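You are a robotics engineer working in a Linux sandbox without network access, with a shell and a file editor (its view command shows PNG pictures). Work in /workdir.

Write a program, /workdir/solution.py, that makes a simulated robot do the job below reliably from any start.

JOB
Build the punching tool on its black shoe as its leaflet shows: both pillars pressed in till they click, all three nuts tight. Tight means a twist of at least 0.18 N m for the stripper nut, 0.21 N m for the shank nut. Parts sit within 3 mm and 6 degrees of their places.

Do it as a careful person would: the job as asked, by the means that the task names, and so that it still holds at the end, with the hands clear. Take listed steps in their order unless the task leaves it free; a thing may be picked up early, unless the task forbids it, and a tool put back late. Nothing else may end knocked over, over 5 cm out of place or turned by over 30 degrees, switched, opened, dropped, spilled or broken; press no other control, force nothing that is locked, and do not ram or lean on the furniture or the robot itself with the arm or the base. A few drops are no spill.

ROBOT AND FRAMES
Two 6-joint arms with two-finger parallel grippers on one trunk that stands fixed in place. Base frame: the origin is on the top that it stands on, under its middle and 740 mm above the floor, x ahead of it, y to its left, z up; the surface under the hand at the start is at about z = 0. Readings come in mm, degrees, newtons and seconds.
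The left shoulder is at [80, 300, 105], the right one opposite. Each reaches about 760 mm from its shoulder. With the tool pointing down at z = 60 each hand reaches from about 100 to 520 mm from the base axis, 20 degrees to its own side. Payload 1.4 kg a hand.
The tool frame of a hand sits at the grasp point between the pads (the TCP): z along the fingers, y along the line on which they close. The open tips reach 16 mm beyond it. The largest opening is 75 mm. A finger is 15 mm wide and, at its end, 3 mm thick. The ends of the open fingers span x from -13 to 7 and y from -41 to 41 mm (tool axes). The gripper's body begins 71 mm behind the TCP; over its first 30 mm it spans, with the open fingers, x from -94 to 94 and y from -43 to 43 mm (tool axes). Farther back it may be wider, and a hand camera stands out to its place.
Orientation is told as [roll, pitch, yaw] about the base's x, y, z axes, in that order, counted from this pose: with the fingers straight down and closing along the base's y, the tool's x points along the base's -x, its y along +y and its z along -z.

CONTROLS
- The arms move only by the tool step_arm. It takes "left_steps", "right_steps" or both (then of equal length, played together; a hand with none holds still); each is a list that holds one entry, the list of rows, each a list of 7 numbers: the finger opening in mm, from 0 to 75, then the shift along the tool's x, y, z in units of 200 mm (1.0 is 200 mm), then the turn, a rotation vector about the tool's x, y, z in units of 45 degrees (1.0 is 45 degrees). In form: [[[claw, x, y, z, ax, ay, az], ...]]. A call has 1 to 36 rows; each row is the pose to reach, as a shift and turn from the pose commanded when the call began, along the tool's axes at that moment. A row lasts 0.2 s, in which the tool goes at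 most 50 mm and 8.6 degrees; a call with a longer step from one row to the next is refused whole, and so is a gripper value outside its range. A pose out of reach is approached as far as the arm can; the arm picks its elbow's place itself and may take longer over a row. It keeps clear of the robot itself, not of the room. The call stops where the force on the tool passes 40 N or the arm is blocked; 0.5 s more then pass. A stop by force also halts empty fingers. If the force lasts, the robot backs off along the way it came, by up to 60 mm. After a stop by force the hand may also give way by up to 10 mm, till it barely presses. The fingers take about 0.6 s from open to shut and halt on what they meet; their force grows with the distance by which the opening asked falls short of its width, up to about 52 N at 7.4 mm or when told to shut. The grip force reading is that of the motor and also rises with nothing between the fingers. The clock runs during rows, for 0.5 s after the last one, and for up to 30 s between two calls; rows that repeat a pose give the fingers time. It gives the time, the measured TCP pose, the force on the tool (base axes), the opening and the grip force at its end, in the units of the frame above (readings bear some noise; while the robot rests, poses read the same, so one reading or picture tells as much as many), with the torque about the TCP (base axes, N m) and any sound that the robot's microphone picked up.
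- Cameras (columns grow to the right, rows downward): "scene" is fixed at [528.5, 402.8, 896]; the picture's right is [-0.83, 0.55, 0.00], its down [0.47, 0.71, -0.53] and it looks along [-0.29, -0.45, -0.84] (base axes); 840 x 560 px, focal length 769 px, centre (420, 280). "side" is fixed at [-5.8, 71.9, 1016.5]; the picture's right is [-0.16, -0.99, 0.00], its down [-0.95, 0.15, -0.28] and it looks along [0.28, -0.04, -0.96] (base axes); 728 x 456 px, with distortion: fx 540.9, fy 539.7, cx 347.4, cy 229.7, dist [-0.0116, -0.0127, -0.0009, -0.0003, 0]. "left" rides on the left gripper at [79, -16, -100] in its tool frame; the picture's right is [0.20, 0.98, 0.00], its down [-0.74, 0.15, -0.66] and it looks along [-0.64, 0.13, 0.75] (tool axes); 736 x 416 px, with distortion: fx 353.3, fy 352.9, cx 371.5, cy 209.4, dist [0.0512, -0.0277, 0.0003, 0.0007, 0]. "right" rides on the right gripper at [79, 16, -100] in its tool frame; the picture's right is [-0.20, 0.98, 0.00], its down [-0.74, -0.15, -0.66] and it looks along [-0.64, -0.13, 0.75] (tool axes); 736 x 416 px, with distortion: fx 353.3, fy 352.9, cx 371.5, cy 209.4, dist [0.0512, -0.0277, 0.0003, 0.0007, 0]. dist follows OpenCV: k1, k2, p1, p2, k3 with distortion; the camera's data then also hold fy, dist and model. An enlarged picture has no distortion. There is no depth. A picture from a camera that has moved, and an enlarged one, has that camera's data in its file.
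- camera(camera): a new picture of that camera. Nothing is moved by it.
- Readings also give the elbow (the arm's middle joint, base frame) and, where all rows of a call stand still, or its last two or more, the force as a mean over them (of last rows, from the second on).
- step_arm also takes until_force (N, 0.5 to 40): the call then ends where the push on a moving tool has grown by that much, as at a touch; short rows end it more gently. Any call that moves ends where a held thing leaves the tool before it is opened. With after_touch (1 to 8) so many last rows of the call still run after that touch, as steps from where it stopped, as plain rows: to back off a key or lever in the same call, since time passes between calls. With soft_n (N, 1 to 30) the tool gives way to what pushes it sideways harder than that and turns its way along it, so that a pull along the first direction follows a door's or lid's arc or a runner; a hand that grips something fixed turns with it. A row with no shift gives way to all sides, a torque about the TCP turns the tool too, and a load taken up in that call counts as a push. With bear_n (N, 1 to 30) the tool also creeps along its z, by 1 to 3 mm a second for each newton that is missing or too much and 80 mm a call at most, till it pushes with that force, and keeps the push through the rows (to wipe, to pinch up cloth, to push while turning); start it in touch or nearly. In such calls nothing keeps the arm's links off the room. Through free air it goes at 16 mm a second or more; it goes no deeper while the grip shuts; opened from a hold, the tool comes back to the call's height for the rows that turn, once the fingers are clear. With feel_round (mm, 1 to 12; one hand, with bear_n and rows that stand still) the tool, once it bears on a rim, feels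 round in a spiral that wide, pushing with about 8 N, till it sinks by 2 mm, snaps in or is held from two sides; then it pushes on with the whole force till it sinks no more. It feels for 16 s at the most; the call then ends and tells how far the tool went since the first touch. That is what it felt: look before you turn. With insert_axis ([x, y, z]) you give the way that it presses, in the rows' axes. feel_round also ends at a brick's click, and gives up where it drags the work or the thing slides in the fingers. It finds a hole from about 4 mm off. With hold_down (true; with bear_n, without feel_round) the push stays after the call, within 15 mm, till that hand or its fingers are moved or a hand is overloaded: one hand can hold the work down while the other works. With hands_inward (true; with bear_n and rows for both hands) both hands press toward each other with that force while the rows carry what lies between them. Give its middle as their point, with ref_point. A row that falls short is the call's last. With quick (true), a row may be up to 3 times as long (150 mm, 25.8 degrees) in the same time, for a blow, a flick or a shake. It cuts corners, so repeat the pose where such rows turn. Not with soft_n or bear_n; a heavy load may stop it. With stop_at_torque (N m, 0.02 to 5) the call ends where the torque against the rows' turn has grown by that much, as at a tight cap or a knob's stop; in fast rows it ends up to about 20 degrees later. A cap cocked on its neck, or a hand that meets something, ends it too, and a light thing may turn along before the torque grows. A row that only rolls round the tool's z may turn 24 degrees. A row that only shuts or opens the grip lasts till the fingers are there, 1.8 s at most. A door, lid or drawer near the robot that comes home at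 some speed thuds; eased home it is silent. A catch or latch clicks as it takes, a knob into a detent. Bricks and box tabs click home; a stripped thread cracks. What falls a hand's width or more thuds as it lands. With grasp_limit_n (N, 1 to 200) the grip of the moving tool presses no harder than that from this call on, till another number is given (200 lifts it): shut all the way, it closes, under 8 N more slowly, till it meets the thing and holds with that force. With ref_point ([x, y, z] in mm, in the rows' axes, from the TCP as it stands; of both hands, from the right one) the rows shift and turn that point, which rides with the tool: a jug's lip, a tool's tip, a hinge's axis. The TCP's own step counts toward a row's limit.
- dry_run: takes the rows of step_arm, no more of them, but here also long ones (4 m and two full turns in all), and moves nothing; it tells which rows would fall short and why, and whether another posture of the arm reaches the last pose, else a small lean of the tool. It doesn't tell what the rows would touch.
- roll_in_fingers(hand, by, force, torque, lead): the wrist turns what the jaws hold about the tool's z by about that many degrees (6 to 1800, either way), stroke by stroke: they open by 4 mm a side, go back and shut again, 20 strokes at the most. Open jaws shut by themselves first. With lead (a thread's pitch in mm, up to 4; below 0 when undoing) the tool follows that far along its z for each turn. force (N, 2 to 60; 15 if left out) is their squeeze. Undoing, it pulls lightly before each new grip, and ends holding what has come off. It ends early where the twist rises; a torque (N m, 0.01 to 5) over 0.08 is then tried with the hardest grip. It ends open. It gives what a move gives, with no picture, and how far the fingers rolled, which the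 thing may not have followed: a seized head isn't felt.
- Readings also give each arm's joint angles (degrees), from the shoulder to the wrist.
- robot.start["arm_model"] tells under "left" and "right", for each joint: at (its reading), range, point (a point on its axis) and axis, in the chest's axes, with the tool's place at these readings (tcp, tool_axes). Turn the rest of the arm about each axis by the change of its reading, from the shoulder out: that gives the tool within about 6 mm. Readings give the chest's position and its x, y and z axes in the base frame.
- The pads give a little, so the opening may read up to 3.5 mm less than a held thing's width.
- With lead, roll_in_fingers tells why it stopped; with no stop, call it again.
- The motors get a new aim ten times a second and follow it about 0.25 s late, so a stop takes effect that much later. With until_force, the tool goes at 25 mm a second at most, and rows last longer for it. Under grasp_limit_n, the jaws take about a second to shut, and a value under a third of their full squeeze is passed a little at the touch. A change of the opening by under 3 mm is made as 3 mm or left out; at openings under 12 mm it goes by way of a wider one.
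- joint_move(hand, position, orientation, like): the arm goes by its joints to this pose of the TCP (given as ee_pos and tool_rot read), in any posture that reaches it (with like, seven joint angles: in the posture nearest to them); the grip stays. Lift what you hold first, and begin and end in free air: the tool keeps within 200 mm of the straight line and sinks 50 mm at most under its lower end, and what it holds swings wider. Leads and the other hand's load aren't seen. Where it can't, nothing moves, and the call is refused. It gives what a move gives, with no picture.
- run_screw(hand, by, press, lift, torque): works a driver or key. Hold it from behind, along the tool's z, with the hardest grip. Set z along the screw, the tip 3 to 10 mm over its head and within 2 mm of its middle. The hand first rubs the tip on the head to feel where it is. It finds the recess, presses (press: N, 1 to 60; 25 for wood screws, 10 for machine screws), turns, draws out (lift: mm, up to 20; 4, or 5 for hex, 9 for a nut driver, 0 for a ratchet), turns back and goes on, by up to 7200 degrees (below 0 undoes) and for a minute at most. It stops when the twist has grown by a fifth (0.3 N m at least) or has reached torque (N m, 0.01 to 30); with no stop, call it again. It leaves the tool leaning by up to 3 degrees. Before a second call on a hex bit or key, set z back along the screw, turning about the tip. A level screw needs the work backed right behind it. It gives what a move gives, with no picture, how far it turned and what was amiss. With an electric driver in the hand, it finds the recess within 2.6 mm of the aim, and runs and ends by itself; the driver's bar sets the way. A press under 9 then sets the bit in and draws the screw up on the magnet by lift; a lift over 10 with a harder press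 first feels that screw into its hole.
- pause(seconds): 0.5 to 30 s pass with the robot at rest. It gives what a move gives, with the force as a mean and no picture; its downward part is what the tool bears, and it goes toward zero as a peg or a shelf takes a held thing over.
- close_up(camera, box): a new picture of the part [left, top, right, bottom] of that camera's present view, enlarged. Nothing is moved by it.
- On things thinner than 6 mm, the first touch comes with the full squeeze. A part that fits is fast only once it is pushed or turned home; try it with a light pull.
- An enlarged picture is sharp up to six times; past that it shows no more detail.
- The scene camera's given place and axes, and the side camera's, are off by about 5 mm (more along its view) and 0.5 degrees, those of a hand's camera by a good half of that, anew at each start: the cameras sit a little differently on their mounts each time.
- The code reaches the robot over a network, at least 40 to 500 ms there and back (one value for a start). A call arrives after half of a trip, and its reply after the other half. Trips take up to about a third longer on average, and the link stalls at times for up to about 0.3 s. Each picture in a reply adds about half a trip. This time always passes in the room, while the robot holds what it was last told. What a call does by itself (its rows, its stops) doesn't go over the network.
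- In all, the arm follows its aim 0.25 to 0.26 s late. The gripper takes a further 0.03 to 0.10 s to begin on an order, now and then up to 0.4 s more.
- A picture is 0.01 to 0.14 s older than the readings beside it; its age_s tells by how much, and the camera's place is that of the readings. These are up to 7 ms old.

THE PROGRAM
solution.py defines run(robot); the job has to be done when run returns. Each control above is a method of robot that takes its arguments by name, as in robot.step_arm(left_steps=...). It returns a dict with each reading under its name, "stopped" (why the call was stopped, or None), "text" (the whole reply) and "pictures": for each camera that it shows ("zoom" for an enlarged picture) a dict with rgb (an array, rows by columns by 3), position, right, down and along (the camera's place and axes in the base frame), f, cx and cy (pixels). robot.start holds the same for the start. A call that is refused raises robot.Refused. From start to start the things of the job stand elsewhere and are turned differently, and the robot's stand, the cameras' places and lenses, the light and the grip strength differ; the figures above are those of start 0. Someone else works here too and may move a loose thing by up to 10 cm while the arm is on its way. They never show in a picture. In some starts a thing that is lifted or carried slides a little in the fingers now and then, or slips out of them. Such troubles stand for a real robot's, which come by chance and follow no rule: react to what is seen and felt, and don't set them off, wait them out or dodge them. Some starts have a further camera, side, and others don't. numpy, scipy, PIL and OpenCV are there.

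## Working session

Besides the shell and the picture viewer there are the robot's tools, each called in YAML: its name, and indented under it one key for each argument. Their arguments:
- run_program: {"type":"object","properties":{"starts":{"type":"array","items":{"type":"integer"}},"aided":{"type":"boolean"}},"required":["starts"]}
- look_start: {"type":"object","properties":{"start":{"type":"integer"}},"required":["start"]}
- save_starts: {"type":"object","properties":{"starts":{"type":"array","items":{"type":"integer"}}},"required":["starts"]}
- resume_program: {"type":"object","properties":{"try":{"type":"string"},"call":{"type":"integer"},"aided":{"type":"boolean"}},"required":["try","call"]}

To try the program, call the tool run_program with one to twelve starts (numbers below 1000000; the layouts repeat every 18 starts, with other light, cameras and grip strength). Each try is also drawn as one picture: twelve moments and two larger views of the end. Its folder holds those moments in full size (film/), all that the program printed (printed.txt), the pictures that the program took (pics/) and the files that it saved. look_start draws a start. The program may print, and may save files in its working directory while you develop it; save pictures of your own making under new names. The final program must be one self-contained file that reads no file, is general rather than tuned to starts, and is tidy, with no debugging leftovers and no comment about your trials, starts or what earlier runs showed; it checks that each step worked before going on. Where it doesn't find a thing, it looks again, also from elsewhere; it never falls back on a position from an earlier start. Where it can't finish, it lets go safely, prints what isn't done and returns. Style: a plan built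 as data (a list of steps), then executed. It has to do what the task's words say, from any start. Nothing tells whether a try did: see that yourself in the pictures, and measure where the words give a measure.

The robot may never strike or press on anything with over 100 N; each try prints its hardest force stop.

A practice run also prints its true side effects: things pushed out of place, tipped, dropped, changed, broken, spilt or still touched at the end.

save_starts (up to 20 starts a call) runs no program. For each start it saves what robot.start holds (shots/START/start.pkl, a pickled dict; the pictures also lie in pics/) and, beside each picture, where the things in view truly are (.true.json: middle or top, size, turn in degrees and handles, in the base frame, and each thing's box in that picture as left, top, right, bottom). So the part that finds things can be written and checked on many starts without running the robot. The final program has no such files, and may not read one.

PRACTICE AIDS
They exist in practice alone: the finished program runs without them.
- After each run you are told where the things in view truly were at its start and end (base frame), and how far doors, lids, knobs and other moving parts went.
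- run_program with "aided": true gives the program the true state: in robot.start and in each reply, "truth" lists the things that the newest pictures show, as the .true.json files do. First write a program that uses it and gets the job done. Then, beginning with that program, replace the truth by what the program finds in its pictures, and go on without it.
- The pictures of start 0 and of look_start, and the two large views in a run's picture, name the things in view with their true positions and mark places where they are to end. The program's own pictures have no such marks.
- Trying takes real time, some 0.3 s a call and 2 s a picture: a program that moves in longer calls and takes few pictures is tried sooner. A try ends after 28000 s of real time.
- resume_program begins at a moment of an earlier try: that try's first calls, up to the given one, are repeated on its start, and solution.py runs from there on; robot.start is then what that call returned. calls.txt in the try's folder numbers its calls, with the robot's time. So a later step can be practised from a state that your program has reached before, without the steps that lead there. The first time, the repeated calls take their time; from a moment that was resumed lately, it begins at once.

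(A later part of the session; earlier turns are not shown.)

```bash
cd /workdir; cat src/f_room.py src/h_grasp.py src/i_route.py
```

```text
# ---------------------------------------------------------------- keeping clear of things

@functools.cache
def hand_balls(side, opening):
    """Balls that fill the fingers, the gripper and its camera, in the tool frame."""
    finger = np.vstack([
        beads((4, 4, -10), (5, 1.4, 14.6), (-4.4, 1.4, 14.6), (-24, 4, -10), radius=1.4, pitch=5),
        beads((5, 6, -11), (5, 3.6, 2), (-14, 3.6, 2), (-25, 6, -11), radius=1.4, pitch=7),
        beads((2, 6, -22), (-30, 6, -22), radius=5.5, pitch=9),
        beads((0, 9, -36), (-40, 9, -36), radius=8.5, pitch=12),
        beads((-3, 12, -54), (-62, 12, -54), radius=13, pitch=16)]) + [0, opening / 2, 0, 0]
    eye = CAMERA_Y[side]
    body = [beads((-82, y, z), (-2, y, z), radius=18, pitch=20) for y in (-31, 0, 31) for z in (-74, -92)]
    return np.vstack([finger, finger * [1, -1, 1, 1], *body, [(84, eye, -107, 25)],
                      beads((-10, 0, -125), (70, eye, -115), radius=15, pitch=20),
                      beads((-44, 0, -120), (-44, 0, -166), radius=42, pitch=30)])


ARM_BALLS = [(1, beads((0, 0, 165), (0, 0, UPPER_ARM), radius=48, pitch=50)),
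             (2, beads((-45, 0, 0), (FOREARM[0], 0, FOREARM[1]), radius=42, pitch=50)),
             (3, np.array([(0, 0, 45, 50.)]))]


def load_balls(kind):
    """Balls that fill a part, in its own frame."""
    half = kind.size / 2
    if kind.round:
        radius = min(half[0], half[2])
        return beads((0, 0, radius / 2), (0, 0, 2 * kind.middle[2] - radius / 2), radius=half[0], pitch=8)
    edge = min(half[2], 8)
    x, y = half[:2] - edge / 2
    return beads((x, y, edge), (-x, y, edge), (-x, -y, edge), (x, -y, edge), (x, y, edge), radius=edge, pitch=14)


def body_balls(arm, q, opening, load=None):
    """Centres and radii of the balls that fill an arm at joint angles q; load is (kind, hold)."""
    frames = links(arm.base, q)
    groups = [(frames[5], hand_balls(arm.name, round(opening)))] + [(frames[k], balls) for k, balls in ARM_BALLS]
    if load:
        groups.append((frames[5] @ load[1], load_balls(load[0])))
    return (np.concatenate([carry(frame, balls[:, :3]) for frame, balls in groups], -2),
            np.concatenate([balls[:, 3] for _, balls in groups]))


def gaps(centres, radii, things, cap=30.):
    """For each ball its distance from the nearest of the things, up to cap."""
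    radii = np.broadcast_to(radii, centres.shape[:-1])
    out = np.full(radii.shape, cap)
    flat, reach = centres.reshape(-1, 3), radii.max() + cap
    low, high = flat.min(0) - reach, flat.max(0) + reach
    for thing in things:
        corners = thing.corners
        first, last = corners.min(0), corners.max(0)
        if (first < high).all() and (last > low).all():
            near = (np.maximum(first - centres, centres - last).max(-1) < radii + cap)
            gap = thing.kind.shape.distance(carry(inv(thing.pose), centres[near])) - radii[near]
            out[near] = np.minimum(out[near], gap)
    return out


def find_way(arm, goal, room, rng, margin=14.):
    """Joint angles to pass on the way to a goal so that room(path) keeps a margin, save near the ends."""
    start = arm.joints
    ends = room(np.array([start, goal])) - 1.5

    def clear(a, b):
        path = np.linspace(a, b, 3 + int(abs(b - a).max() / (2.2 * DEG)))
        need = np.minimum(margin, np.minimum(ends[0] + 2 * margin * abs(path - start).max(1),
                                             ends[1] + 2 * margin * abs(path - goal).max(1)))
        return all((room(path[k::3]) >= need[k::3]).all() for k in (1, 2, 0))

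    if clear(start, goal):
        return [goal]
    trees = [[[start]], [[goal]]]
    for attempt in range(250):
        grown, other = trees[attempt % 2], trees[1 - attempt % 2]
        branch = grown[rng.integers(len(grown)) if attempt > 12 else 0]
        span = rng.uniform(.3, 1.) * (1 + attempt / 60)
        via = (branch[-1] + rng.uniform(0, .5) * (other[0][0] - branch[-1])
               + span * (np.array([0, -14, -6, 0, 0, 0]) + rng.normal(size=6) * [5, 7, 9, 12, 8, 10]) * DEG)
        via = via.clip(JOINT_LOW + 6 * DEG, JOINT_HIGH - 6 * DEG)
        if not clear(branch[-1], via):
            continue
        grown.append(branch + [via])
        for twig in sorted(other, key=lambda twig: len(twig) + norm(twig[-1] - via))[:3]:
            if clear(via, twig[-1]):
                way = (grown[-1] + twig[::-1])[::1 if attempt % 2 == 0 else -1]
                for k in range(len(way) - 2, 0, -1):
                    if clear(way[k - 1], way[k + 1]):
                        del way[k]
                return way[1:]
    if margin > 10:
        return find_way(arm, goal, room, rng, margin / 2)
    raise NoWay('no clear way for the arm')


# ---------------------------------------------------------------- choosing grasps

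APPROACH, HOVER = 50., 15.


class Grasp:
    """A way to hold a kind of part: at one of its grips, leaning by tilt about the line of closing.

    A flat part may be held aside from its middle, though only to lay it down elsewhere.
    """

    def __init__(self, kind, height, width, depth, tilt, aside=0.):
        self.kind, self.width, self.tilt, self.aside = kind, width, tilt, aside
        height = max(height, 1.5 + depth * np.cos(tilt) + 6 * abs(np.sin(tilt)))
        self.hand = shift(x=aside, z=height) @ turn('y', tilt) @ TOOL_DOWN @ shift(z=depth - 16)


@functools.cache
def grasps_for(kind):
    """All grasps in which the hand touches the part with its pads alone."""
    tilts = np.arange(-135, 136, 5 if kind is SHANK else 7.5) * DEG
    asides = [0] if kind.round else [0, -18, 18, -34, 34]
    grasps = [Grasp(kind, *grip, tilt, aside) for grip, tilt, aside in itertools.product(kind.grips, tilts, asides)]

    def fits(grasp):
        balls = hand_balls('left', grasp.width + 2)
        return (kind.shape.distance(carry(grasp.hand, balls[:, :3])) > balls[:, 3]).all()
    return list(filter(fits, grasps))


class Options:
    """How well an arm can hold a part at a pose, for each grasp and each spin round the part's axis.

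    rise is how far the hand has to move off from there: straight up if it carries the part.
    """

    def __init__(self, arm, grasps, pose, things, rise, carried):
        kind = grasps[0].kind
        spins = np.arange(0, 360, 15 if kind.round and pose[2, 2] > .9 else 180) * DEG
        if pose[2, 2] < .9:
            spins = (spins + np.array([[0], [-15], [15]]) * DEG).ravel()
        self.tools = pose @ turn('z', spins) @ np.array([grasp.hand for grasp in grasps])[:, None]
        above = shift(z=rise) @ self.tools if carried else backed_off(self.tools, rise)
        q = joints_for(arm.base, np.array([self.tools, above]))
        spare = arm.spare(q).min(0)
        self.cost = np.where((spare > 2 * DEG) & (self.tools[..., 2, 2] < -.1), 0., np.inf)
        self.opening = np.zeros(self.cost.shape)
        widths = np.array([grasp.width for grasp in grasps])[:, None] + self.opening
        for width in np.unique(widths):
            live = np.isfinite(self.cost) & (widths == width)
            if live.any():
                self.cost[live], self.opening[live] = self.crowding(arm, q[:, live], width, things, carried)
        self.cost += (np.exp(-spare.clip(0) / (6 * DEG)) * 3 + 2 * (1 + self.tools[..., 2, 2])
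                      + 12 * self.tools[..., 2, 1] ** 2 + 6 * (1 + (self.tools @ arm.mount)[..., 2, 2]) ** 2)
        self.best = self.cost.min(1)

    @staticmethod
    def crowding(arm, q, width, things, carried):
        """The cost of the nearness of other things, and the opening that suits it."""
        costs, openings = [], width + np.array([9.] if carried else [20., 13., 8.])
        for opening in openings:
            centres, radii = body_balls(arm, q, opening)
            gap, floor = gaps(centres, radii, things), centres[..., 2] - radii
            fingers = gap[..., radii < 6].min((0, 2))
            body = np.minimum(gap, floor)[..., radii > 6].min((0, 2))
            cost = 4 * np.exp(-fingers.clip(0) / 2.5) + 4 * np.exp(-body.clip(0) / 7) + 8 / (opening - width)
            costs.append(np.where((fingers > .3) & (body > 2) & (floor.min((0, 2)) > .2), cost, np.inf))
        return np.min(costs, 0), openings[np.argmin(costs, 0)]


# ---------------------------------------------------------------- planning a part's way

RELAY_COST, EASY = 3., 8.


class Station:
    """A pose on a part's way, with what it costs each arm to hold the part there in each grasp."""

    def __init__(self, cell, thing, pose, rise=APPROACH, carried=False, seat=None):
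        self.pose, self.seat = pose, seat
        grasps, others = grasps_for(thing.kind), cell.all_but(thing)
        self.costs = np.array([Options(arm, grasps, pose, others, rise, carried).best for arm in cell.arms])
        self.costs += [np.inf if grasp.aside and carried else abs(grasp.aside) / 30 for grasp in grasps]


class Leg:
    """The best way to carry a part from one station to another in one grasp."""

    def __init__(self, cell, thing, start, end):
        total = start.costs + end.costs
        arm, grasp = np.unravel_index(np.argmin(total), total.shape)
        self.thing, self.end, self.cost = thing, end, total[arm, grasp]
        self.arm, self.grasp = cell.arms[arm], grasps_for(thing.kind)[grasp]


def free_rests(cell, thing):
    """Poses for a part on the table, in each of three zones and for each heading where it has most room."""
    kind, balls, rests = thing.kind, load_balls(thing.kind), []
    lies = kind.lying is not None and (kind.size[2] > 50 or not thing.upright)
    stances = [(yaw, kind.lying) for yaw in range(0, 360, 45) if lies]
    stances += [(yaw, kind.standing) for yaw in ([0] if kind.round else range(0, 180, 45)) if kind.size[2] < 50]
    for (yaw, stance), zone in itertools.product(stances, (-300, -110, 80)):
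        x, y = np.mgrid[150:441:20, zone - 90:zone + 91:20].reshape(2, -1)
        poses = on_table(stance, x, y, yaw * DEG)
        gap = gaps(carry(poses, balls[:, :3]), balls[:, 3], cell.all_but(thing), 60.).min(1)
        best = np.argmax(gap - .08 * np.hypot(x - 300, y - zone))
        if gap[best] > 20:
            rests.append(poses[best])
    return rests


def first_leg(cell, things, seats, lead_in):
    """How to begin the cheapest way of one of the parts to one of the seats, with up to two rests."""
    starts = [Station(cell, thing, levelled(thing)) for thing in things]
    ends = [Station(cell, things[0], cell.shoe.pose @ seat, lead_in + HOVER, True, seat) for seat in seats]
    ways = [[Leg(cell, thing, start, end)] for thing, start in zip(things, starts) for end in ends]

    def cost(way):
        return sum(leg.cost + RELAY_COST for leg in way) - RELAY_COST

    for thing, start in zip(things, starts):
        if min(map(cost, ways)) > EASY and np.isfinite(start.costs).any():
            rests = [Station(cell, thing, pose) for pose in free_rests(cell, thing)]
            firsts = [Leg(cell, thing, start, rest) for rest in rests]
            lasts = [min((Leg(cell, thing, rest, end) for end in ends), key=lambda leg: leg.cost) for rest in rests]
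            for (first, one), (other, last) in itertools.product(zip(firsts, rests), zip(rests, lasts)):
                ways.append([first, last] if one is other else [first, Leg(cell, thing, one, other), last])
    best = min(ways, key=cost)
    if not np.isfinite(cost(best)):
        raise NoWay(f'there is no way to bring the {things[0].kind.name} to its seat')
    return best[0]


def next_leg(cell, things, seats, lead_in):
    """The next carry towards a seat; a neighbour that leans on one of the parts or hems them in goes first."""
    def gap(other):
        balls = load_balls(other.kind)
        return gaps(carry(other.pose, balls[:, :3]), balls[:, 3], things, 60.).min()

    neighbours = sorted((other for other in cell.loose() if other not in things and gap(other) < 60), key=gap)
    if not any(other.propped and gap(other) < 3 for other in neighbours):
        with contextlib.suppress(NoWay):
            return first_leg(cell, things, seats, lead_in)
    for other in neighbours:
        start = Station(cell, other, levelled(other))
        legs = [Leg(cell, other, start, Station(cell, other, pose)) for pose in free_rests(cell, other)]
        if any(np.isfinite(leg.cost) for leg in legs):
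            return min(legs, key=lambda leg: leg.cost)
    return first_leg(cell, things, seats, lead_in)
```

```bash
cd /workdir; cat src/j_skills.py src/k_plan.py
```

```text
# ---------------------------------------------------------------- taking parts and setting them down

def best_tool(cell, arm, grasp, thing, pose, rise, carried, inertia=.5):
    """The tool pose and opening for a grasp of a thing at this pose; inertia favours the arm's present posture."""
    options = Options(arm, [grasp], pose, cell.all_but(thing), rise, carried)
    detour = np.nan_to_num(abs(joints_for(arm.base, options.tools[0]) - arm.joints).max(1))
    best = np.argmin(options.cost[0] + inertia * detour)
    if not np.isfinite(options.cost[0, best]):
        raise NoWay(f'the {arm.name} hand has no room to hold the {thing.kind.name}')
    return options.tools[0, best], options.opening[0, best]


def check_hold(arm, view):
    """Measures how the part lies in the fingers: as it was gripped, or else where it has slid to."""
    thing, hold = arm.held, arm.gripped
    middle = hold[:3, :3] @ thing.kind.middle + hold[:3, 3]
    sighting = Sighting(view, thing.kind.shape, (), lambda x: inv(arm.mount) @ about(middle, x) @ hold)
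    x, _ = fit([sighting], np.zeros(6), [4, 2, 4, .008, .015, .015], 4)
    support = sighting.support
    slid, _ = fit([sighting], np.zeros(6), [8, 1, 8, .008, .15, .015], 16, WIDE)
    if sighting.support > support + .15:
        x, support, arm.gripped = slid, sighting.support, about(middle, slid) @ hold
        arm.grasp = copy.copy(arm.grasp)
        arm.grasp.hand = inv(arm.gripped)
    if support < .4:
        raise Trouble(f'the {thing.kind.name} is not seen in the fingers')
    arm.hold = about(middle, x) @ hold
    thing.pose = arm.tool @ arm.hold


def reach_for(cell, arm, thing, grasp):
    """Brings the open fingers round a part and gives the tool's pose, or None if the part was not quite there."""
    cell.park(cell.other(arm))
    tool, opening = best_tool(cell, arm, grasp, thing, levelled(thing), APPROACH, False)
    cell.travel(arm, joints_for(arm.base, backed_off(tool, APPROACH)), opening)
    expected = thing.middle
    if not cell.look_at(arm, thing, 12):
        if not inspect(cell, thing):
            cell.lose(thing)
        return None
    if norm(thing.middle - expected) > 8:
        return None
    fingers = carry(tool, hand_balls(arm.name, round(opening))[:, :3])
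    for other in cell.loose() + cell.all_of(RACK):
        if other is not thing and gaps(fingers, 0., [other]).min() < 14:
            cell.look_at(arm, other, 6, SURE)
    tool, opening = best_tool(cell, arm, grasp, thing, levelled(thing), APPROACH, False, inertia=20)
    tool = thing.pose @ inv(levelled(thing)) @ tool
    way = joints_for(arm.base, np.array([backed_off(tool, rise) for rise in (42, 30, 20, 10, 0)]))
    if not abs(way[0] - arm.joints).max() < 12 * DEG or np.isnan(way).any():
        return None
    arm.follow(way, 10, opening)
    return tool


def take(cell, arm, thing, grasp):
    """Picks a part up. Tells False, with the hand empty, if the grasp has to be planned anew."""
    try:
        tool = reach_for(cell, arm, thing, grasp)
    except NoWay:
        return False
    if tool is None:
        return False
    arm.grip(0, grasp_limit_n=200)
    if abs(arm.width + 1 - grasp.width) > 3.5:
        raise Trouble(f'the fingers missed the {thing.kind.name}')
    thing.pose, thing.propped = tool @ inv(grasp.hand), False
    arm.held, arm.grasp = thing, grasp
    arm.hold = arm.gripped = inv(arm.tool) @ thing.pose
    arm.draw_off(shift(z=APPROACH - 8) @ arm.tool, 15)
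    check_hold(arm, cell.snap(arm, thing.corners, 8))
    return True


def lined_up(arm, tool, target):
    """The tool pose near this one that brings the held part onto the target's axis."""
    part = tool @ arm.hold
    if arm.held.kind.round:
        target = pose_of((swing(part[:3, 2], target[:3, 2]) @ part)[:3, :3], target[:3, 3])
    elif target[:3, 0] @ part[:3, 0] < 0:
        target = target @ turn('z', np.pi)
    return target @ inv(arm.hold)


def sink(arm, force, way, **options):
    """Lets the hand go straight down by up to way mm, pressing with this force."""
    down = (arm.tool[:3, :3].T @ -UP).tolist()
    return arm.play(np.tile(arm.aim, (int(np.clip(5 + way / 2.4, 5, 36)), 1)),
                    bear_n=force, insert_axis=down, **options)


def let_go(arm, rise):
    arm.held = None
    arm.reset_aim()
    arm.grip(min(arm.width + 10, 75))
    arm.draw_off(backed_off(arm.tool, rise), 10)


@replanning
def bring_over(cell, arm, rests):
    """Carries the held part to just above the easiest of these resting poses, and gives that one.

    A part that has slid in the fingers may have to be let go a little higher.
    """
    thing = arm.held
    for rise in (0, 5, 12, 20):
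        poses = shift(z=rise) @ np.array(rests)
        costs = [Options(arm, [arm.grasp], pose, cell.all_but(thing), 30, True).best[0] for pose in poses]
        if np.isfinite(costs).any():
            break
    rest = poses[np.argmin(costs)]
    tool = lined_up(arm, best_tool(cell, arm, arm.grasp, thing, rest, 30, True)[0], rest)
    cell.travel(arm, joints_for(arm.base, shift(z=30) @ tool))
    with contextlib.suppress(Trouble):
        check_hold(arm, cell.snap(arm, thing.corners, 8))
    arm.vet(arm.aims_for(arm.line_to(lined_up(arm, tool, rest)), 10))
    arm.slide(shift(z=5) @ lined_up(arm, tool, rest), 10)
    return shift(z=-rise) @ rest


def set_down(cell, arm, rests):
    """Lays or stands the held part on the table."""
    thing, rest = arm.held, bring_over(cell, arm, rests)
    sink(arm, 3, thing.middle[2] - Thing(thing.kind, rest).middle[2])
    let_go(arm, APPROACH)
    thing.pose = rest
    if not cell.look_at(arm, thing, 12) and not inspect(cell, thing):
        cell.lose(thing)


def circle(arm, tool, radius):
    """Lets the held part bear lightly on what stops it, and moves it in a spiral round this pose, out and back."""
    phase = np.linspace(0, np.pi, 60)
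    x, y = radius * np.sin(phase) * [np.cos(8 * phase), np.sin(8 * phase)]
    arm.reset_aim()
    arm.play(arm.aims_for(joints_for(arm.base, shift(x, y) @ tool), .62 * radius, bearing=3)[:36])


class Insertion:
    """A held part on its way down to a seat on the shoe, which it begins to enter lead_in mm higher."""

    def __init__(self, cell, arm, seat, lead_in):
        self.cell, self.arm, self.thing, self.seat, self.lead_in = cell, arm, arm.held, seat, lead_in
        self.tool = best_tool(cell, arm, arm.grasp, self.thing, cell.shoe.pose @ seat, lead_in + HOVER, True)[0]
        self.aside = np.eye(4)

    def over(self, rise):
        """The tool's pose with the part this high over its seat."""
        return lined_up(self.arm, self.tool, self.cell.shoe.pose @ self.aside @ shift(z=rise) @ self.seat)

    @property
    def height(self):
        return (inv(self.cell.shoe.pose @ self.seat) @ self.thing.pose)[2, 3]

    @property
    def miss(self):
        step = step_of(inv(self.over(self.height) @ self.arm.hold) @ self.thing.pose)
        return norm(step[:2]) + abs(step[5]) * self.thing.kind.size[0] / 3 * (not self.thing.kind.round)

    def line_up(self):
        """Measures part and shoe in one picture, twice, and brings the part to just above its way in."""
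        cell, arm = self.cell, self.arm
        for rise in (HOVER - 6, 3):
            view = cell.snap(arm, np.vstack([cell.shoe.corners, self.thing.corners]), 6)
            check_hold(arm, view)
            cell.find_shoe(view)
            arm.slide(self.over(self.lead_in + rise), 5)
        for _ in range(3):
            if self.miss > 1:
                rises = self.lead_in + np.array([7, 5, 3])
                arm.follow(joints_for(arm.base, np.array([self.over(rise) for rise in rises])), 3)

    def feel_in(self):
        """Lowers the part, and circles it wherever it sticks. Tells whether it has reached its seat."""
        arm, drop = self.arm, self.thing.kind.drop
        arm.play(arm.aims_for(arm.line_to(self.over(self.lead_in - 5)), 2))
        for radius, force in ((0, 4), (2, 4), (3.5, 6), (3.5, 8)):
            if radius:
                circle(arm, self.over(self.height - 1), radius)
            if self.miss > 6.5:
                return False
            if drop <= self.height < self.lead_in - 3.5:
                sink(arm, force, self.height)
            if self.height < drop:
                return True
        return self.height < min(self.lead_in - 7, 8)

    def lift(self):
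        self.arm.reset_aim()
        self.arm.draw_off(shift(z=self.lead_in + HOVER - self.height) @ self.arm.tool, 8)


@replanning
def insert(cell, arm, seat, lead_in):
    """Sets the held part on its seat; where it does not go in, it is tried again a little aside."""
    insertion, thing = Insertion(cell, arm, seat, lead_in), arm.held
    cell.travel(arm, joints_for(arm.base, insertion.over(lead_in + HOVER)))
    arm.vet(arm.aims_for(arm.line_to(insertion.over(-2)), 10))
    for aside in ((0, 0), (1.5, 0), (-.8, 1.3), (-.8, -1.3)):
        insertion.aside = shift(*aside)
        insertion.line_up()
        if insertion.feel_in():
            let_go(arm, APPROACH)
            thing.seat, thing.pose = seat, cell.shoe.pose @ seat
            return
        insertion.lift()
    raise Trouble(f'the {thing.kind.name} does not go onto its seat')


# ---------------------------------------------------------------- pressing and screwing

@replanning
def press_home(cell, pillar):
    """Presses on a pillar's top with the shut fingers till it clicks."""
    pushes = [Grasp(PILLAR, PILLAR.size[2], 0, 0, tilt * DEG) for tilt in (0, -12, 12)]
    for push in pushes:
        push.hand = push.hand @ shift(x=4 * np.sign(push.tilt))
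    arm, push = min(itertools.product(cell.arms, pushes), key=lambda pair: 12 * abs(pair[1].tilt) + Options(
        pair[0], pair[1:], pillar.pose, cell.all_but(pillar), HOVER, True).best[0])
    cell.park(cell.other(arm))
    touch = inv(cell.shoe.pose) @ best_tool(cell, arm, push, pillar, pillar.pose, HOVER, True)[0]
    cell.travel(arm, joints_for(arm.base, shift(z=HOVER) @ cell.shoe.pose @ touch), 0)
    cell.find_shoe(cell.snap(arm, np.vstack([cell.shoe.corners, pillar.corners]), 6))
    arm.vet(arm.aims_for(arm.line_to(shift(z=-8) @ cell.shoe.pose @ touch), 10))
    arm.slide(shift(z=3) @ cell.shoe.pose @ touch, 6)
    arm.heard = ''
    for force in (8, 14, 20, 25, 30, 30):
        sink(arm, force, 6)
        if 'snap' in arm.heard:
            break
    arm.play(joints_for(arm.base, shift(z=np.linspace(4, force, 4)) @ forward(arm.base, arm.aim)))
    arm.reset_aim()
    arm.draw_off(shift(z=HOVER) @ cell.shoe.pose @ touch, 10)
    if 'snap' not in arm.heard:
        raise Trouble('the pillar does not click')


def widest_sweep(cell, nut, opening):
    """The arm and the lean of its hand that turn the nut farthest in one stroke, and the spins, clockwise."""
    spins, ways = np.arange(360, -360, -5) * DEG, []
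    for arm, tilt in itertools.product(cell.arms, np.array([0, -10, 10, -20, 20]) * DEG):
        hand = Grasp(nut.kind, nut.kind.knurl + 5, 0, 5, tilt).hand
        tools = nut.pose @ turn('z', spins) @ hand
        q = joints_for(arm.base, np.array([shift(z=-8) @ tools, shift(z=4) @ tools, shift(z=HOVER) @ tools]))
        free = (arm.spare(q) > [[2 * DEG], [2 * DEG], [0]]).all(0)
        if free.any():
            centres, radii = body_balls(arm, q[1, free], opening)
            free[free] = gaps(centres, radii, cell.all_but(nut)).min(1) > 2
        runs = np.split(np.arange(len(spins)), np.flatnonzero(np.diff(free)) + 1)
        ways += [(np.ptp(spins[run]) - 3 * abs(tilt), arm, hand, spins[run])
                 for run in runs if free[run[0]] and len(run) > 12]
    if not ways:
        raise NoWay(f'no hand can turn the {nut.kind.name}')
    return max(ways, key=lambda way: way[0])[1:]


class Screwing:
    """A hand that turns a nut about the nut's own axis, stroke by stroke."""

    def __init__(self, cell, nut, seat, pitch):
        self.cell, self.nut, self.seat, self.pitch = cell, nut, seat, pitch
        self.wide = nut.kind.size[0] + 16
        self.arm, self.hand, self.spins = widest_sweep(cell, nut, self.wide)

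    def tools(self, spins, drop=0.):
        return (self.cell.shoe.pose @ self.nut.seat @ shift(z=-np.linspace(0, drop, len(spins)))
                @ turn('z', spins) @ self.hand)

    def go_in(self):
        cell, arm = self.cell, self.arm
        cell.park(cell.other(arm))
        cell.travel(arm, joints_for(arm.base, shift(z=HOVER) @ self.tools(self.spins)[0]), self.wide)
        cell.find_shoe(cell.snap(arm, np.vstack([cell.shoe.corners, self.nut.corners]), 6))
        sweep = self.tools(self.spins)
        arm.vet(arm.aims_for(joints_for(arm.base, np.vstack([sweep, shift(z=-7) @ sweep[::-1]])), 20))
        arm.slide(sweep[0], 8)

    def shut(self, force):
        self.arm.grip(0, grasp_limit_n=force)
        if abs(self.arm.width + 2 - self.nut.kind.size[0]) > 3.5:
            raise Trouble(f'the fingers missed the {self.nut.kind.name}')

    def go_back(self):
        arm = self.arm
        arm.grip(self.wide)
        path = joints_for(arm.base, self.tools(self.spins))
        arm.play(arm.aims_for(path[np.argmin(abs(path - arm.joints).max(1))::-1], 20, 22 * DEG), quick=True)

    def run(self):
        """One quick stroke with a light grip. Tells whether the nut held against it."""
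        arm, nut = self.arm, self.nut
        self.shut(25)
        drop = min(self.pitch * np.ptp(self.spins) / (2 * np.pi), nut.seat[2, 3] - self.seat[2, 3])
        aims = arm.aims_for(joints_for(arm.base, self.tools(self.spins, drop)), 40, 16 * DEG)
        held = 'torque' in (arm.play(aims, stop_at_torque=.15, quick=True)['stopped'] or '')
        nut.seat = shift(z=-drop * (not held)) @ nut.seat
        self.go_back()
        return held

    def wring(self, torque):
        """Turns in small steps with the full grip. Tells whether the twist passed the torque by a margin."""
        arm, twists = self.arm, [0.]
        self.shut(200)
        for tool in self.tools(self.spins[0] - np.arange(1, 20) * 3 * DEG):
            aim = arm.aims_for([joints_for(arm.base, tool)], 40)[-1]
            twists.append(arm.play([aim, aim])[arm.name + '_ft_torque'][2])
            if min(twists[-2:]) > torque + .14:
                break
        self.go_back()
        return np.minimum(twists[1:], twists[:-1]).max() > torque + .09


@replanning
def screw_down(cell, nut, seat, pitch, torque):
    """Runs a nut down its thread to this seat and tightens it by the torque."""
    hand = Screwing(cell, nut, seat, pitch)
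    hand.go_in()
    turns = (nut.seat[2, 3] - seat[2, 3]) / pitch + 3
    tight = any(hand.run() and hand.wring(torque) for _ in range(int(turns * 2 * np.pi / np.ptp(hand.spins)) + 1))
    hand.arm.draw_off(shift(z=HOVER + 5) @ hand.arm.tool, 10)
    if not tight:
        raise Trouble(f'the {nut.kind.name} does not get tight')
    nut.seat, nut.pose = seat, cell.shoe.pose @ seat


# ---------------------------------------------------------------- the steps of the job

def mount(cell, kind, seats, lead_in):
    """Brings a loose part of this kind to a seat that is still free; it begins to enter lead_in mm above it."""
    taken = [thing.seat[:2, 3] for thing in cell.fitted() if thing.kind is kind]
    seats = [seat for seat in seats if not any(np.allclose(seat[:2, 3], place) for place in taken)]
    for _ in range(14):
        find_parts(cell)
        leg = next_leg(cell, [thing for thing in cell.loose() if thing.kind is kind], seats, lead_in)
        arm, thing = leg.arm, leg.thing
        if not take(cell, arm, thing, leg.grasp):
            continue
        if leg.end.seat is None:
            set_down(cell, arm, [leg.end.pose])
            continue
        insert(cell, arm, leg.end.seat, lead_in)
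        look = functools.partial(cell.check_seat, thing=thing, lead_in=lead_in, doubts=[])
        if not look(arm) and not inspect(cell, thing, look, tries=3):
            cell.lose(thing)
        elif thing.seat is not None:
            return
    raise Trouble(f'the {kind.name} does not get to its seat')


def not_yet_fast(cell, kind):
    return next(thing for thing in cell.fitted() if thing.kind is kind and not thing.fast)


def tighten(cell, kind, height, pitch, torque):
    nut = not_yet_fast(cell, kind)
    screw_down(cell, nut, shift(*nut.seat[:2, 3], height), pitch, torque)
    nut.fast = True


def click_in(cell, height):
    pillar = not_yet_fast(cell, PILLAR)
    press_home(cell, pillar)
    pillar.seat, pillar.fast = shift(*pillar.seat[:2, 3], height), True
    pillar.pose = cell.shoe.pose @ pillar.seat


def clear_hands(cell):
    for arm in cell.arms:
        cell.park(arm)


def recover(cell):
    """Gets both hands free and empty after a step has gone wrong."""
    for arm in cell.arms:
        arm.reset_aim()
        if arm.held and arm.width < arm.grasp.width - 7:
            cell.lose(arm.held)
            arm.held = None
        if not arm.held and 3 < arm.width < 65 and arm.opening < 3:
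            arm.grip(arm.width + 10)
        cell.retreat(arm)
        if arm.held:
            set_down(cell, arm, free_rests(cell, arm.held))
    clear_hands(cell)
    if cell.shoe_in_doubt:
        find_shoe_again(cell)


Step = collections.namedtuple('Step', 'what action arguments', defaults=[()])
STUDS = [shift(0, sign * STUD_Y, 50) for sign in (-1, 1)]
BORES = [shift(sign * BORE_X, 0, 6) for sign in (-1, 1)]
COLLARS = [shift(sign * BORE_X, 0, 24) for sign in (-1, 1)]

PLAN = [
    Step('find the shoe', get_bearings),
    Step('find the parts', find_parts),
    Step('set the die into the shoe', mount, (DIE, [shift(z=10)], 10)),
    Step('lay the stripper bar on the studs', mount, (BAR, [shift(z=34) @ turn('z', np.pi / 2)], 21)),
    Step('put on the first stripper nut', mount, (NUT, STUDS, 5)),
    Step('tighten the first stripper nut', tighten, (NUT, 44, 1., .18)),
    Step('put on the second stripper nut', mount, (NUT, STUDS, 5)),
    Step('tighten the second stripper nut', tighten, (NUT, 44, 1., .18)),
    Step('stand the first pillar in its bore', mount, (PILLAR, BORES, 14)),
    Step('press the first pillar till it clicks', click_in, (5,)),
    Step('stand the second pillar in its bore', mount, (PILLAR, BORES, 14)),
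    Step('press the second pillar till it clicks', click_in, (5,)),
    Step('slip the first spring over its pillar', mount, (SPRING, COLLARS, 80)),
    Step('slip the second spring over its pillar', mount, (SPRING, COLLARS, 80)),
    Step('slide the punch plate onto the pillars', mount, (PLATE, [shift(z=68)], 36)),
    Step('drop the punch through the plate', mount, (PUNCH, [shift(z=39)], 55)),
    Step('put on the shank nut', mount, (SHANK, [shift(z=91)], 13)),
    Step('tighten the shank nut', tighten, (SHANK, 85, 1.5, .21)),
    Step('take the hands clear', clear_hands),
]
ATTEMPTS = 5


def carry_out(cell, step):
    """Tries a step, and again after putting right what went wrong. Tells whether it got done."""
    for attempt in range(ATTEMPTS):
        try:
            if attempt:
                recover(cell)
            if attempt == 2:
                check_parts(cell)
            step.action(cell, *step.arguments)
            return True
        except Exception as trouble:  # whatever it was, the hands must be freed before the program ends
            print(f'{step.what}: {trouble}')
    return False


def run(robot):
    cell = Cell(robot)
    for done, step in enumerate(PLAN):
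        if not carry_out(cell, step):
                recover(cell)
            print('Not done:', '; '.join(step.what for step in PLAN[done:]))
            return
    print('The punching tool is built.')
```

```bash
cd /workdir; cat src/e_arm.py; cat dev/t33.py dev/t32.py dev/t14.py dev/ed.py dev/stub.py dev/load.py dev/lg.sh
```

```text
# ---------------------------------------------------------------- driving an arm

FRICTION_LAG = np.array([.15, .2, .25, .25, .2, .17]) * DEG
STIFFNESS = np.array([80, 80, 80, 40, 10, 10])  # N m a radian
PLAY = np.array([.11, 0, 0, 0, 0, 0]) * DEG
ERROR_USUAL = np.r_[np.zeros(6), np.array([0, .05, .3, .2]) * DEG, np.zeros(5)]
ERROR_SPREAD = np.r_[np.array([.5, .7, .7, 2, 2, 2, .04, .05, .2, .2]) * DEG, 7, 7, 2, .6 * DEG, .6 * DEG]
LINK_MASSES = [(1, (0, 0, 130), 1.2), (2, (-45, 0, 130), 1.), (3, (0, 0, 40), .45), (4, (0, 0, 20), .4),
               (5, (-35, 0, -95), .7)]
UPPER_ARM_SHAPE = Shape(99.).lathe([(48, -30), (48, UPPER_ARM + 40)])
FOREARM_SHAPE = Shape(99.).lathe([(45, -30), (45, FOREARM[1] + 30)], x=-55)


def gravity_torques(q, masses=LINK_MASSES):
    """What these masses (link, place on it, kg) load each joint with, in N m."""
    frames = links(np.eye(4), q)
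    out = np.zeros(np.shape(q))
    for joint, axis in ((1, 1), (2, 1), (3, 1), (4, 0)):
        frame = frames[joint]
        for link, place, mass in (entry for entry in masses if entry[0] >= joint):
            lever = carry(frames[link], np.array([place]))[..., 0, :] - frame[..., :3, 3]
            out[..., joint] += np.sum(np.cross(lever, -UP * mass / 102) * frame[..., :3, axis], -1)
    return out


GUARDED_HAND = np.vstack([beads((-84, -36, -69), (-13, -36, -69), (-13, 36, -69), (-84, 36, -69), radius=25, pitch=40),
                          beads((-20, -25, -35), (-20, 25, -35), radius=18, pitch=60),
                          [(-8, -21, 6, 6), (-8, 21, 6, 6), (-44, 0, -140, 21)]])
GUARDED_POLE = np.vstack([[(0, 0, 38, 55)], beads((-2, 0, 80), (-142, 0, 460), radius=32, pitch=35)])
GUARDED_FOOT = beads((0, -75, -95), (0, 75, -95), radius=54, pitch=35)
GUARDED_TURRET = np.vstack([[(25, 0, 0, 48)], beads((0, 0, -90), (0, 0, 27), radius=45, pitch=30)])
GUARDED_UPPER_ARM = beads((-4, 0, 35), (-4, 0, 260), radius=48, pitch=35)


def guard_room(side, motors):
    """About how many mm the hand has left before the robot stops it short of its own body."""
    def placed(frame, balls):
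        return carry(frame, balls[:, :3]), balls[:, 3]

    def apart(one, other):
        squares = sum((one[0][..., :, None, k] - other[0][..., None, :, k]) ** 2 for k in range(3))
        return (np.sqrt(squares) - one[1][:, None] - other[1]).min((-1, -2))

    shoulder = shift(*SHOULDERS[side])
    turret, upper, _, wrist, _, tool = links(shoulder, motors)
    hand = placed(tool, np.vstack([GUARDED_HAND, (78, CAMERA_Y[side], -113, 17)]))
    wrist = placed(wrist, np.array([(0, 0, 45, 42)]))
    trunk = placed(np.eye(4), GUARDED_POLE), placed(turret, GUARDED_TURRET)
    return np.min([apart(*pair) for pair in itertools.product((hand, wrist), trunk)]
                  + [apart(hand, placed(upper, GUARDED_UPPER_ARM)), apart(hand, placed(shoulder, GUARDED_FOOT))], 0)


class Arm:
    """One arm. Its readings are off by errors: six joint offsets, four sags, its base's shift and lean."""

    def __init__(self, robot, name):
        self.robot, self.name = robot, name
        self.errors, self.given_base = ERROR_USUAL, shift(*SHOULDERS[name])
        self.held = self.grasp = None  # the thing in the fingers, and the way it is held
        self.hold = self.gripped = None  # its pose in the tool frame: as last seen, and as it was gripped
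        self.heard = ''
        self.barred = np.zeros((0, 6))  # joint angles that the robot has turned down
        self.motors, self.slack = None, np.zeros(6)  # slack: where the links lie within their gears' play
        self.take_in(robot.start)
        self.aim, self.opening = self.motors, 75.
        self.lens = Lens(robot.start['pictures'][name])
        self.mount = self.given_mount = inv(self.reading) @ self.lens.given

    def take_in(self, reply):
        roll, pitch, yaw = np.radians(reply[self.name + '_tool_rot'])
        self.take_reading(shift(*reply[self.name + '_ee_pos'])
                          @ turn('z', yaw) @ turn('y', pitch) @ turn('x', roll) @ TOOL_DOWN)
        self.width, self.force = reply[self.name + '_width'], np.array(reply[self.name + '_force'])
        self.heard += ' '.join(re.findall('heard: .*', reply.get('text', '')))
        return reply

    def take_reading(self, pose):
        self.reading = pose
        self.turn_motors(joints_for(self.given_base, pose))
        if self.held:
            self.held.pose = self.tool @ self.hold

    def turn_motors(self, motors):
        if self.motors is not None:
            self.slack = np.clip(self.slack + self.motors - motors, -PLAY, PLAY)
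        self.motors = motors

    def error(self, q, errors=None):
        errors = self.errors if errors is None else errors
        return errors[:6] + np.r_[0, errors[6:10], 0] * gravity_torques(q)

    def spare(self, q):
        """By how many radians the arm is clear of its ends, its own body and what is barred, at true joint angles."""
        motors = q - self.errors[:6]
        spare = np.array(np.minimum(joint_room(q) + 2 * DEG, joint_room(motors)))
        near = spare > -9 * DEG
        barred = norm(q[near][:, None] - self.barred, axis=2).min(1, initial=9) - 4 * DEG
        spare[near] = np.min([spare[near], barred, (2 + guard_room(self.name, motors[near]) / 3) * DEG], 0)
        return spare

    def base_for(self, errors):
        return self.given_base @ nudge(np.r_[errors[10:], 0])

    @property
    def base(self):
        return self.base_for(self.errors)

    @property
    def joints(self):
        return self.motors + self.slack + self.error(self.motors)

    @property
    def tool(self):
        return forward(self.base, self.joints)

    @property
    def eye(self):
        return self.tool @ self.mount

    def locate(self, view):
        """Gives a new picture of the hand's camera its true pose."""
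        self.take_reading(view.given @ inv(self.given_mount))
        view.pose = self.eye

    def screens(self, camera):
        """The arm's own parts as they may hide things from a camera."""
        frames = inv(camera) @ np.array(links(self.base, self.joints))
        return [(UPPER_ARM_SHAPE, frames[1], 0.), (FOREARM_SHAPE, frames[2], 0.),
                (hand_shape(round(self.width)), frames[5], 1.5)]

    def rows(self, aims, opening):
        """The robot's argument that takes the motors to these angles, row by row."""
        steps = [step_of(pose) for pose in inv(forward(self.base, self.aim)) @ forward(self.base, aims)]
        for before, step in zip(steps, steps[1:]):
            if norm(step[3:] - before[3:]) > np.pi:
                step[3:] -= 2 * np.pi * unit(step[3:])
        return {self.name + '_steps': [[[float(opening), *(step[:3] / 200).tolist(), *(step[3:] / (45 * DEG)).tolist()]
                                        for step in steps]]}

    def vet(self, aims):
        """Asks the robot, without moving, whether it would go through these motor angles with the fingers as they are."""
        aims = aims[np.unique(np.linspace(0, len(aims) - 1, 36).round().astype(int))]
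        answer = self.robot.dry_run(**self.rows(aims, self.opening))['text']
        short = re.search(r'fall short: rows? (\d+)', answer)
        if short:
            barred = aims[[int(short[1]) - 1] + [-1] * ('no clear posture' in answer)]
            self.barred = np.vstack([self.barred, barred + self.error(barred)])
            raise Barred(f'the {self.name} arm cannot go that way')

    def play(self, aims, opening=None, **options):
        """Sends one row for each set of motor angles."""
        opening = self.opening if opening is None else opening
        reply = self.robot.step_arm(**self.rows(aims, opening), **options)
        for aim in () if reply['stopped'] else aims[:-2]:
            self.turn_motors(aim)
        self.take_in(reply)
        self.opening = opening
        gave_way = reply['stopped'] or 'out of reach' in reply['text'] or 'bear_n' in options
        self.aim = self.motors if gave_way else aims[-1]
        if self.held and self.width < self.grasp.width - 7:
            raise Trouble(f'the {self.held.kind.name} has slipped out of the fingers')
        return reply

    def aims_for(self, path, stride, swivel=7. * DEG, bearing=0.):
        """Motor angles along a path of true joint angles, at most stride mm and swivel apart.

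        They allow for friction and for the held part's weight, or let that part bear down with some newtons.
        """
        path = np.array(path)
        path = np.vstack([self.motors + self.slack, path - self.error(path - self.error(path))])
        fine = np.vstack([np.linspace(a, b, 12, endpoint=False) for a, b in zip(path, path[1:])] + [path[-1]])
        poses = forward(self.base, fine)
        moves = inv(poses[:-1]) @ poses[1:]
        effort = np.maximum(norm(moves[:, :3, 3], axis=1) / stride,
                            Rotation.from_matrix(moves[:, :3, :3]).magnitude() / swivel)
        effort = np.r_[0, np.cumsum(effort + 1e-9)]
        marks = np.linspace(0, effort[-1], int(effort[-1] * 1.04) + 2)[1:]
        aims = np.stack([np.interp(marks, effort, column) for column in fine.T], 1)
        if self.held:
            middle = carry(self.hold, self.held.kind.middle[None])[0]
            droop = gravity_torques(aims, [(5, middle, self.held.kind.mass - bearing / 9.8)]) / STIFFNESS
        else:
            droop = 0.
        return aims - droop + (FRICTION_LAG + PLAY) * np.tanh(np.diff(aims, axis=0, prepend=path[:1]) / (.05 * DEG))

    def follow(self, path, stride, opening=None):
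        """Goes along true joint angles in free air. A miss at the end shows how the robot's command has drifted."""
        if opening is not None and abs(opening - self.opening) > 1:
            self.grip(opening)
        aims = self.aims_for(path, stride)
        self.vet(aims)
        for first in range(0, len(aims), 36):
            reply = self.play(aims[first:first + 36])
            if reply['stopped'] or abs(self.motors - aims[:first + 36][-1]).max() > 4 * DEG:
                self.reset_aim()
                raise Trouble(f"the {self.name} arm was stopped on its way ({reply['stopped']})")
        self.aim = self.aim + .6 * np.clip(self.joints - path[-1], -DEG, DEG)

    def line_to(self, goal):
        """True joint angles along the straight way to a tool pose."""
        start = self.tool
        step = step_of(inv(start) @ goal)
        count = 1 + int(norm(step[:3]) / 12 + norm(step[3:]) / .15)
        path = joints_for(self.base, np.array([start @ nudge(step * k / count) for k in range(1, count + 1)]))
        if not (self.spare(path) > min(self.spare(self.joints), 0) - 1.5 * DEG).all():
            raise NoWay(f'the {self.name} arm cannot reach along its way')
        return path

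    def slide(self, goal, stride=15.):
        self.follow(self.line_to(goal), stride)

    def draw_off(self, goal, stride):
        """Slides towards a pose in free air, as far as the arm can."""
        start = self.tool
        for share in (1, .75, .5, .25):
            with contextlib.suppress(NoWay):
                return self.slide(start @ nudge(share * step_of(inv(start) @ goal)), stride)

    def grip(self, opening, **options):
        return self.play(self.aim[None], opening, **options)

    def reset_aim(self):
        """After a touch the robot's command is unknown; a move by joints to where it stands sets it."""
        angles = Rotation.from_matrix((self.reading @ TOOL_DOWN)[:3, :3]).as_euler('xyz', degrees=True)
        self.aim = self.motors
        with contextlib.suppress(self.robot.Refused):
            self.take_in(self.robot.joint_move(hand=self.name, position=self.reading[:3, 3].tolist(),
                                               orientation=angles.tolist()))

from harness import *
c,_=restore('040_start58/ck/*s02.pkl')
for a in c.arms: a.errors=ERROR_USUAL
def margin(thing,others,heights,spins,extra):
    kind=thing.kind;pose=levelled(thing);best=(-99,)
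    G_=[Grasp(kind,h,16,7,t*DEG) for h in heights for t in np.arange(-135,136,7.5)]
    G_=[g for g in G_ if (kind.shape.distance(carry(g.hand,hand_balls('left',18)[:,:3]))>hand_balls('left',18)[:,3]).all()]
    sp=np.array([s+k for s in (0,180) for k in spins])*DEG
    tools=(pose@turn('z',sp)@np.array([g.hand for g in G_])[:,None]).reshape(-1,4,4);info=[(round(g.hand[2,3]),g.tilt/DEG,s/DEG) for g in G_ for s in sp]
    for arm in c.arms:
        q=joints_for(arm.base,np.array([tools,backed_off(tools,APPROACH)]));ok=(arm.spare(q).min(0)>4*DEG)&(tools[:,2,2]<-.1)
        if not ok.any(): continue
        ce,r=body_balls(arm,q[:,ok],16+extra);m=(gaps(ce,r,others)-np.where(r<6,.3,2)).min((0,2));m[(ce[...,2]-r).min((0,2))<.2]=-99
        if m.max()>best[0]: best=(m.max(),arm.name[0],*info[np.flatnonzero(ok)[m.argmax()]])
    return best
for n in range(18):
    T=truth_things(layout_truth(n))
    for t in T:
        if t.kind is PILLAR:
            others=[o for o in T if o.kind in (RACK,LEAFLET,SHOE)]+c.all_of(FOOT)+c.all_of(POLE)
            a=margin(t,others,(48,62,78),(0,-15,15),8)
            if a[0]<7:
                f=lambda b:'%.1f %s h%d t%d s%d'%b if len(b)>1 else 'none'
                print(n,t.middle.round(),f(a),'| grips',f(margin(t,others,(6,28,38,48,62,78,88),(0,-15,15),8)),'| +spins',f(margin(t,others,(6,28,38,48,62,78,88),(0,-15,15,-25,25),8)),'| narrow',f(margin(t,others,(6,28,38,48,62,78,88),(0,-15,15,-25,25),5)),flush=True)
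# why a part has no grasp: best margins per constraint
from harness import *
def why(c,thing):
    pose=levelled(thing);kind=thing.kind;grasps=grasps_for(kind);others=c.all_but(thing)
    print(kind.name,thing.middle.round(),'propped',thing.propped,'fences',{k.name[:8]:v[:2,3].round() for k,v in c.fences.items()},[ (l.pose[:2,3].round(),round(np.degrees(np.arctan2(l.pose[1,0],l.pose[0,0])),1)) for l in c.all_of(LEAFLET)])
    for arm in c.arms:
        o=Options(arm,grasps,pose,others,APPROACH,False);tools=o.tools.reshape(-1,4,4);w=np.repeat([g.width for g in grasps],o.tools.shape[1]);tl=np.repeat([g.tilt/DEG for g in grasps],o.tools.shape[1])
        q=joints_for(arm.base,np.array([tools,backed_off(tools,APPROACH)]));sp=arm.spare(q).min(0);ok=(sp>2*DEG)&(tools[:,2,2]<-.1);R=[]
        for i in np.flatnonzero(ok):
            ce,r=body_balls(arm,q[:,i],w[i]+8);G_=np.array([gaps(ce,r,[t]).min(0) for t in others]);fl=(ce[...,2]-r).min(0)
            m=np.minimum(G_-np.where(r<6,.3,2),99);k=np.unravel_index(m.argmin(),m.shape)
            R.append((min(m.min(),fl.min()-.2),others[k[0]].kind.name[:10] if m.min()<fl.min()-.2 else 'floor',r[k[1]],tl[i],tools[i,2,1].round(2),round(sp[i]/DEG)))
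        R.sort(key=lambda r:-r[0]);print(' ',arm.name,'errors',(arm.errors[:6]/DEG).round(1),'finite',np.isfinite(o.cost).sum(),'reach',ok.sum(),['%.1f %s r%.0f t%.0f y%.2f s%d'%r for r in R[:4]])
if __name__=='__main__':
  for pat,name in zip(sys.argv[1::2],sys.argv[2::2]):
    c,_=restore(pat)
    for t in c.loose():
        if name in t.kind.name: why(c,t)
from harness import *
c,_=restore(sys.argv[1]);c.fences.pop(UNSEEN,None);c.last_seen=None
for step in PLAN:
    if step.action is mount:
        kind,seats,lead=step.arguments;t0=time.time()
        taken=[t.seat[:2,3] for t in c.fitted() if t.kind is kind];seats=[s for s in seats if not any(np.allclose(s[:2,3],p) for p in taken)];o=[]
        for _ in range(5):
            try: l=next_leg(c,[t for t in c.loose() if t.kind is kind],seats,lead)
            except Trouble as e: o.append(str(e));break
            o.append('%s %s %d c%.1f'%(l.thing.kind.name[-6:],l.arm.name[0],l.grasp.tilt/DEG,l.cost));l.thing.pose=l.end.pose;l.thing.propped=False
            if l.end.seat is not None: l.thing.seat=l.end.seat;break
        print(' > '.join(o),'%.0fs'%(time.time()-t0),end=' | ')
    if step.action is tighten:
        nut=not_yet_fast(c,step.arguments[0]);nut.fast=True
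        try: h=Screwing(c,nut,nut.seat,1);print('sweep',h.arm.name[0],int(np.ptp(h.spins)/DEG),round(h.hand[0,2],2),end=' | ')
        except Trouble as e: print(e,end=' | ')
        nut.seat=shift(*nut.seat[:2,3],step.arguments[1]);nut.pose=c.shoe.pose@nut.seat
print()
def sub(p,*pairs):
    p='/workdir/'+p;s=open(p).read()
    for a,b in zip(pairs[::2],pairs[1::2]):
        assert a in s,(p,a)
        s=s.replace(a,b)
    open(p,'w').write(s)
def between(p,a,b,new):
    p='/workdir/'+p;s=open(p).read();i=s.index(a);j=s.index(b,i) if b else len(s)
    open(p,'w').write(s[:i]+new+s[j:])
import sys;sys.path.insert(0,'/workdir/dev')
from harness import *
def run(robot): drive(robot)
import glob,os,sys
def source(): return ''.join(open(f).read() for f in sorted(glob.glob('/workdir/src/*.py')))
def load(g):
    for f in sorted(glob.glob('/workdir/src/*.py')): exec(compile(open(f).read(),f,'exec'),g)
#!/bin/bash
# usage: lg.sh run from to
awk -v a=$2 -v b=$3 '/^[0-9]+ /{n=$1} n>=a&&n<=b' /workdir/runs/$1/log.txt | sed -E "s/, .insert_axis.: \[[^]]*\]//; s/ step_arm//; s/\{'camera': //; s/ T \[[^]]*\]//; s/ sd \[[^]]*\]//; s/the commanded pose is now the measured one//" | cut -c1-${4:-190}
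```

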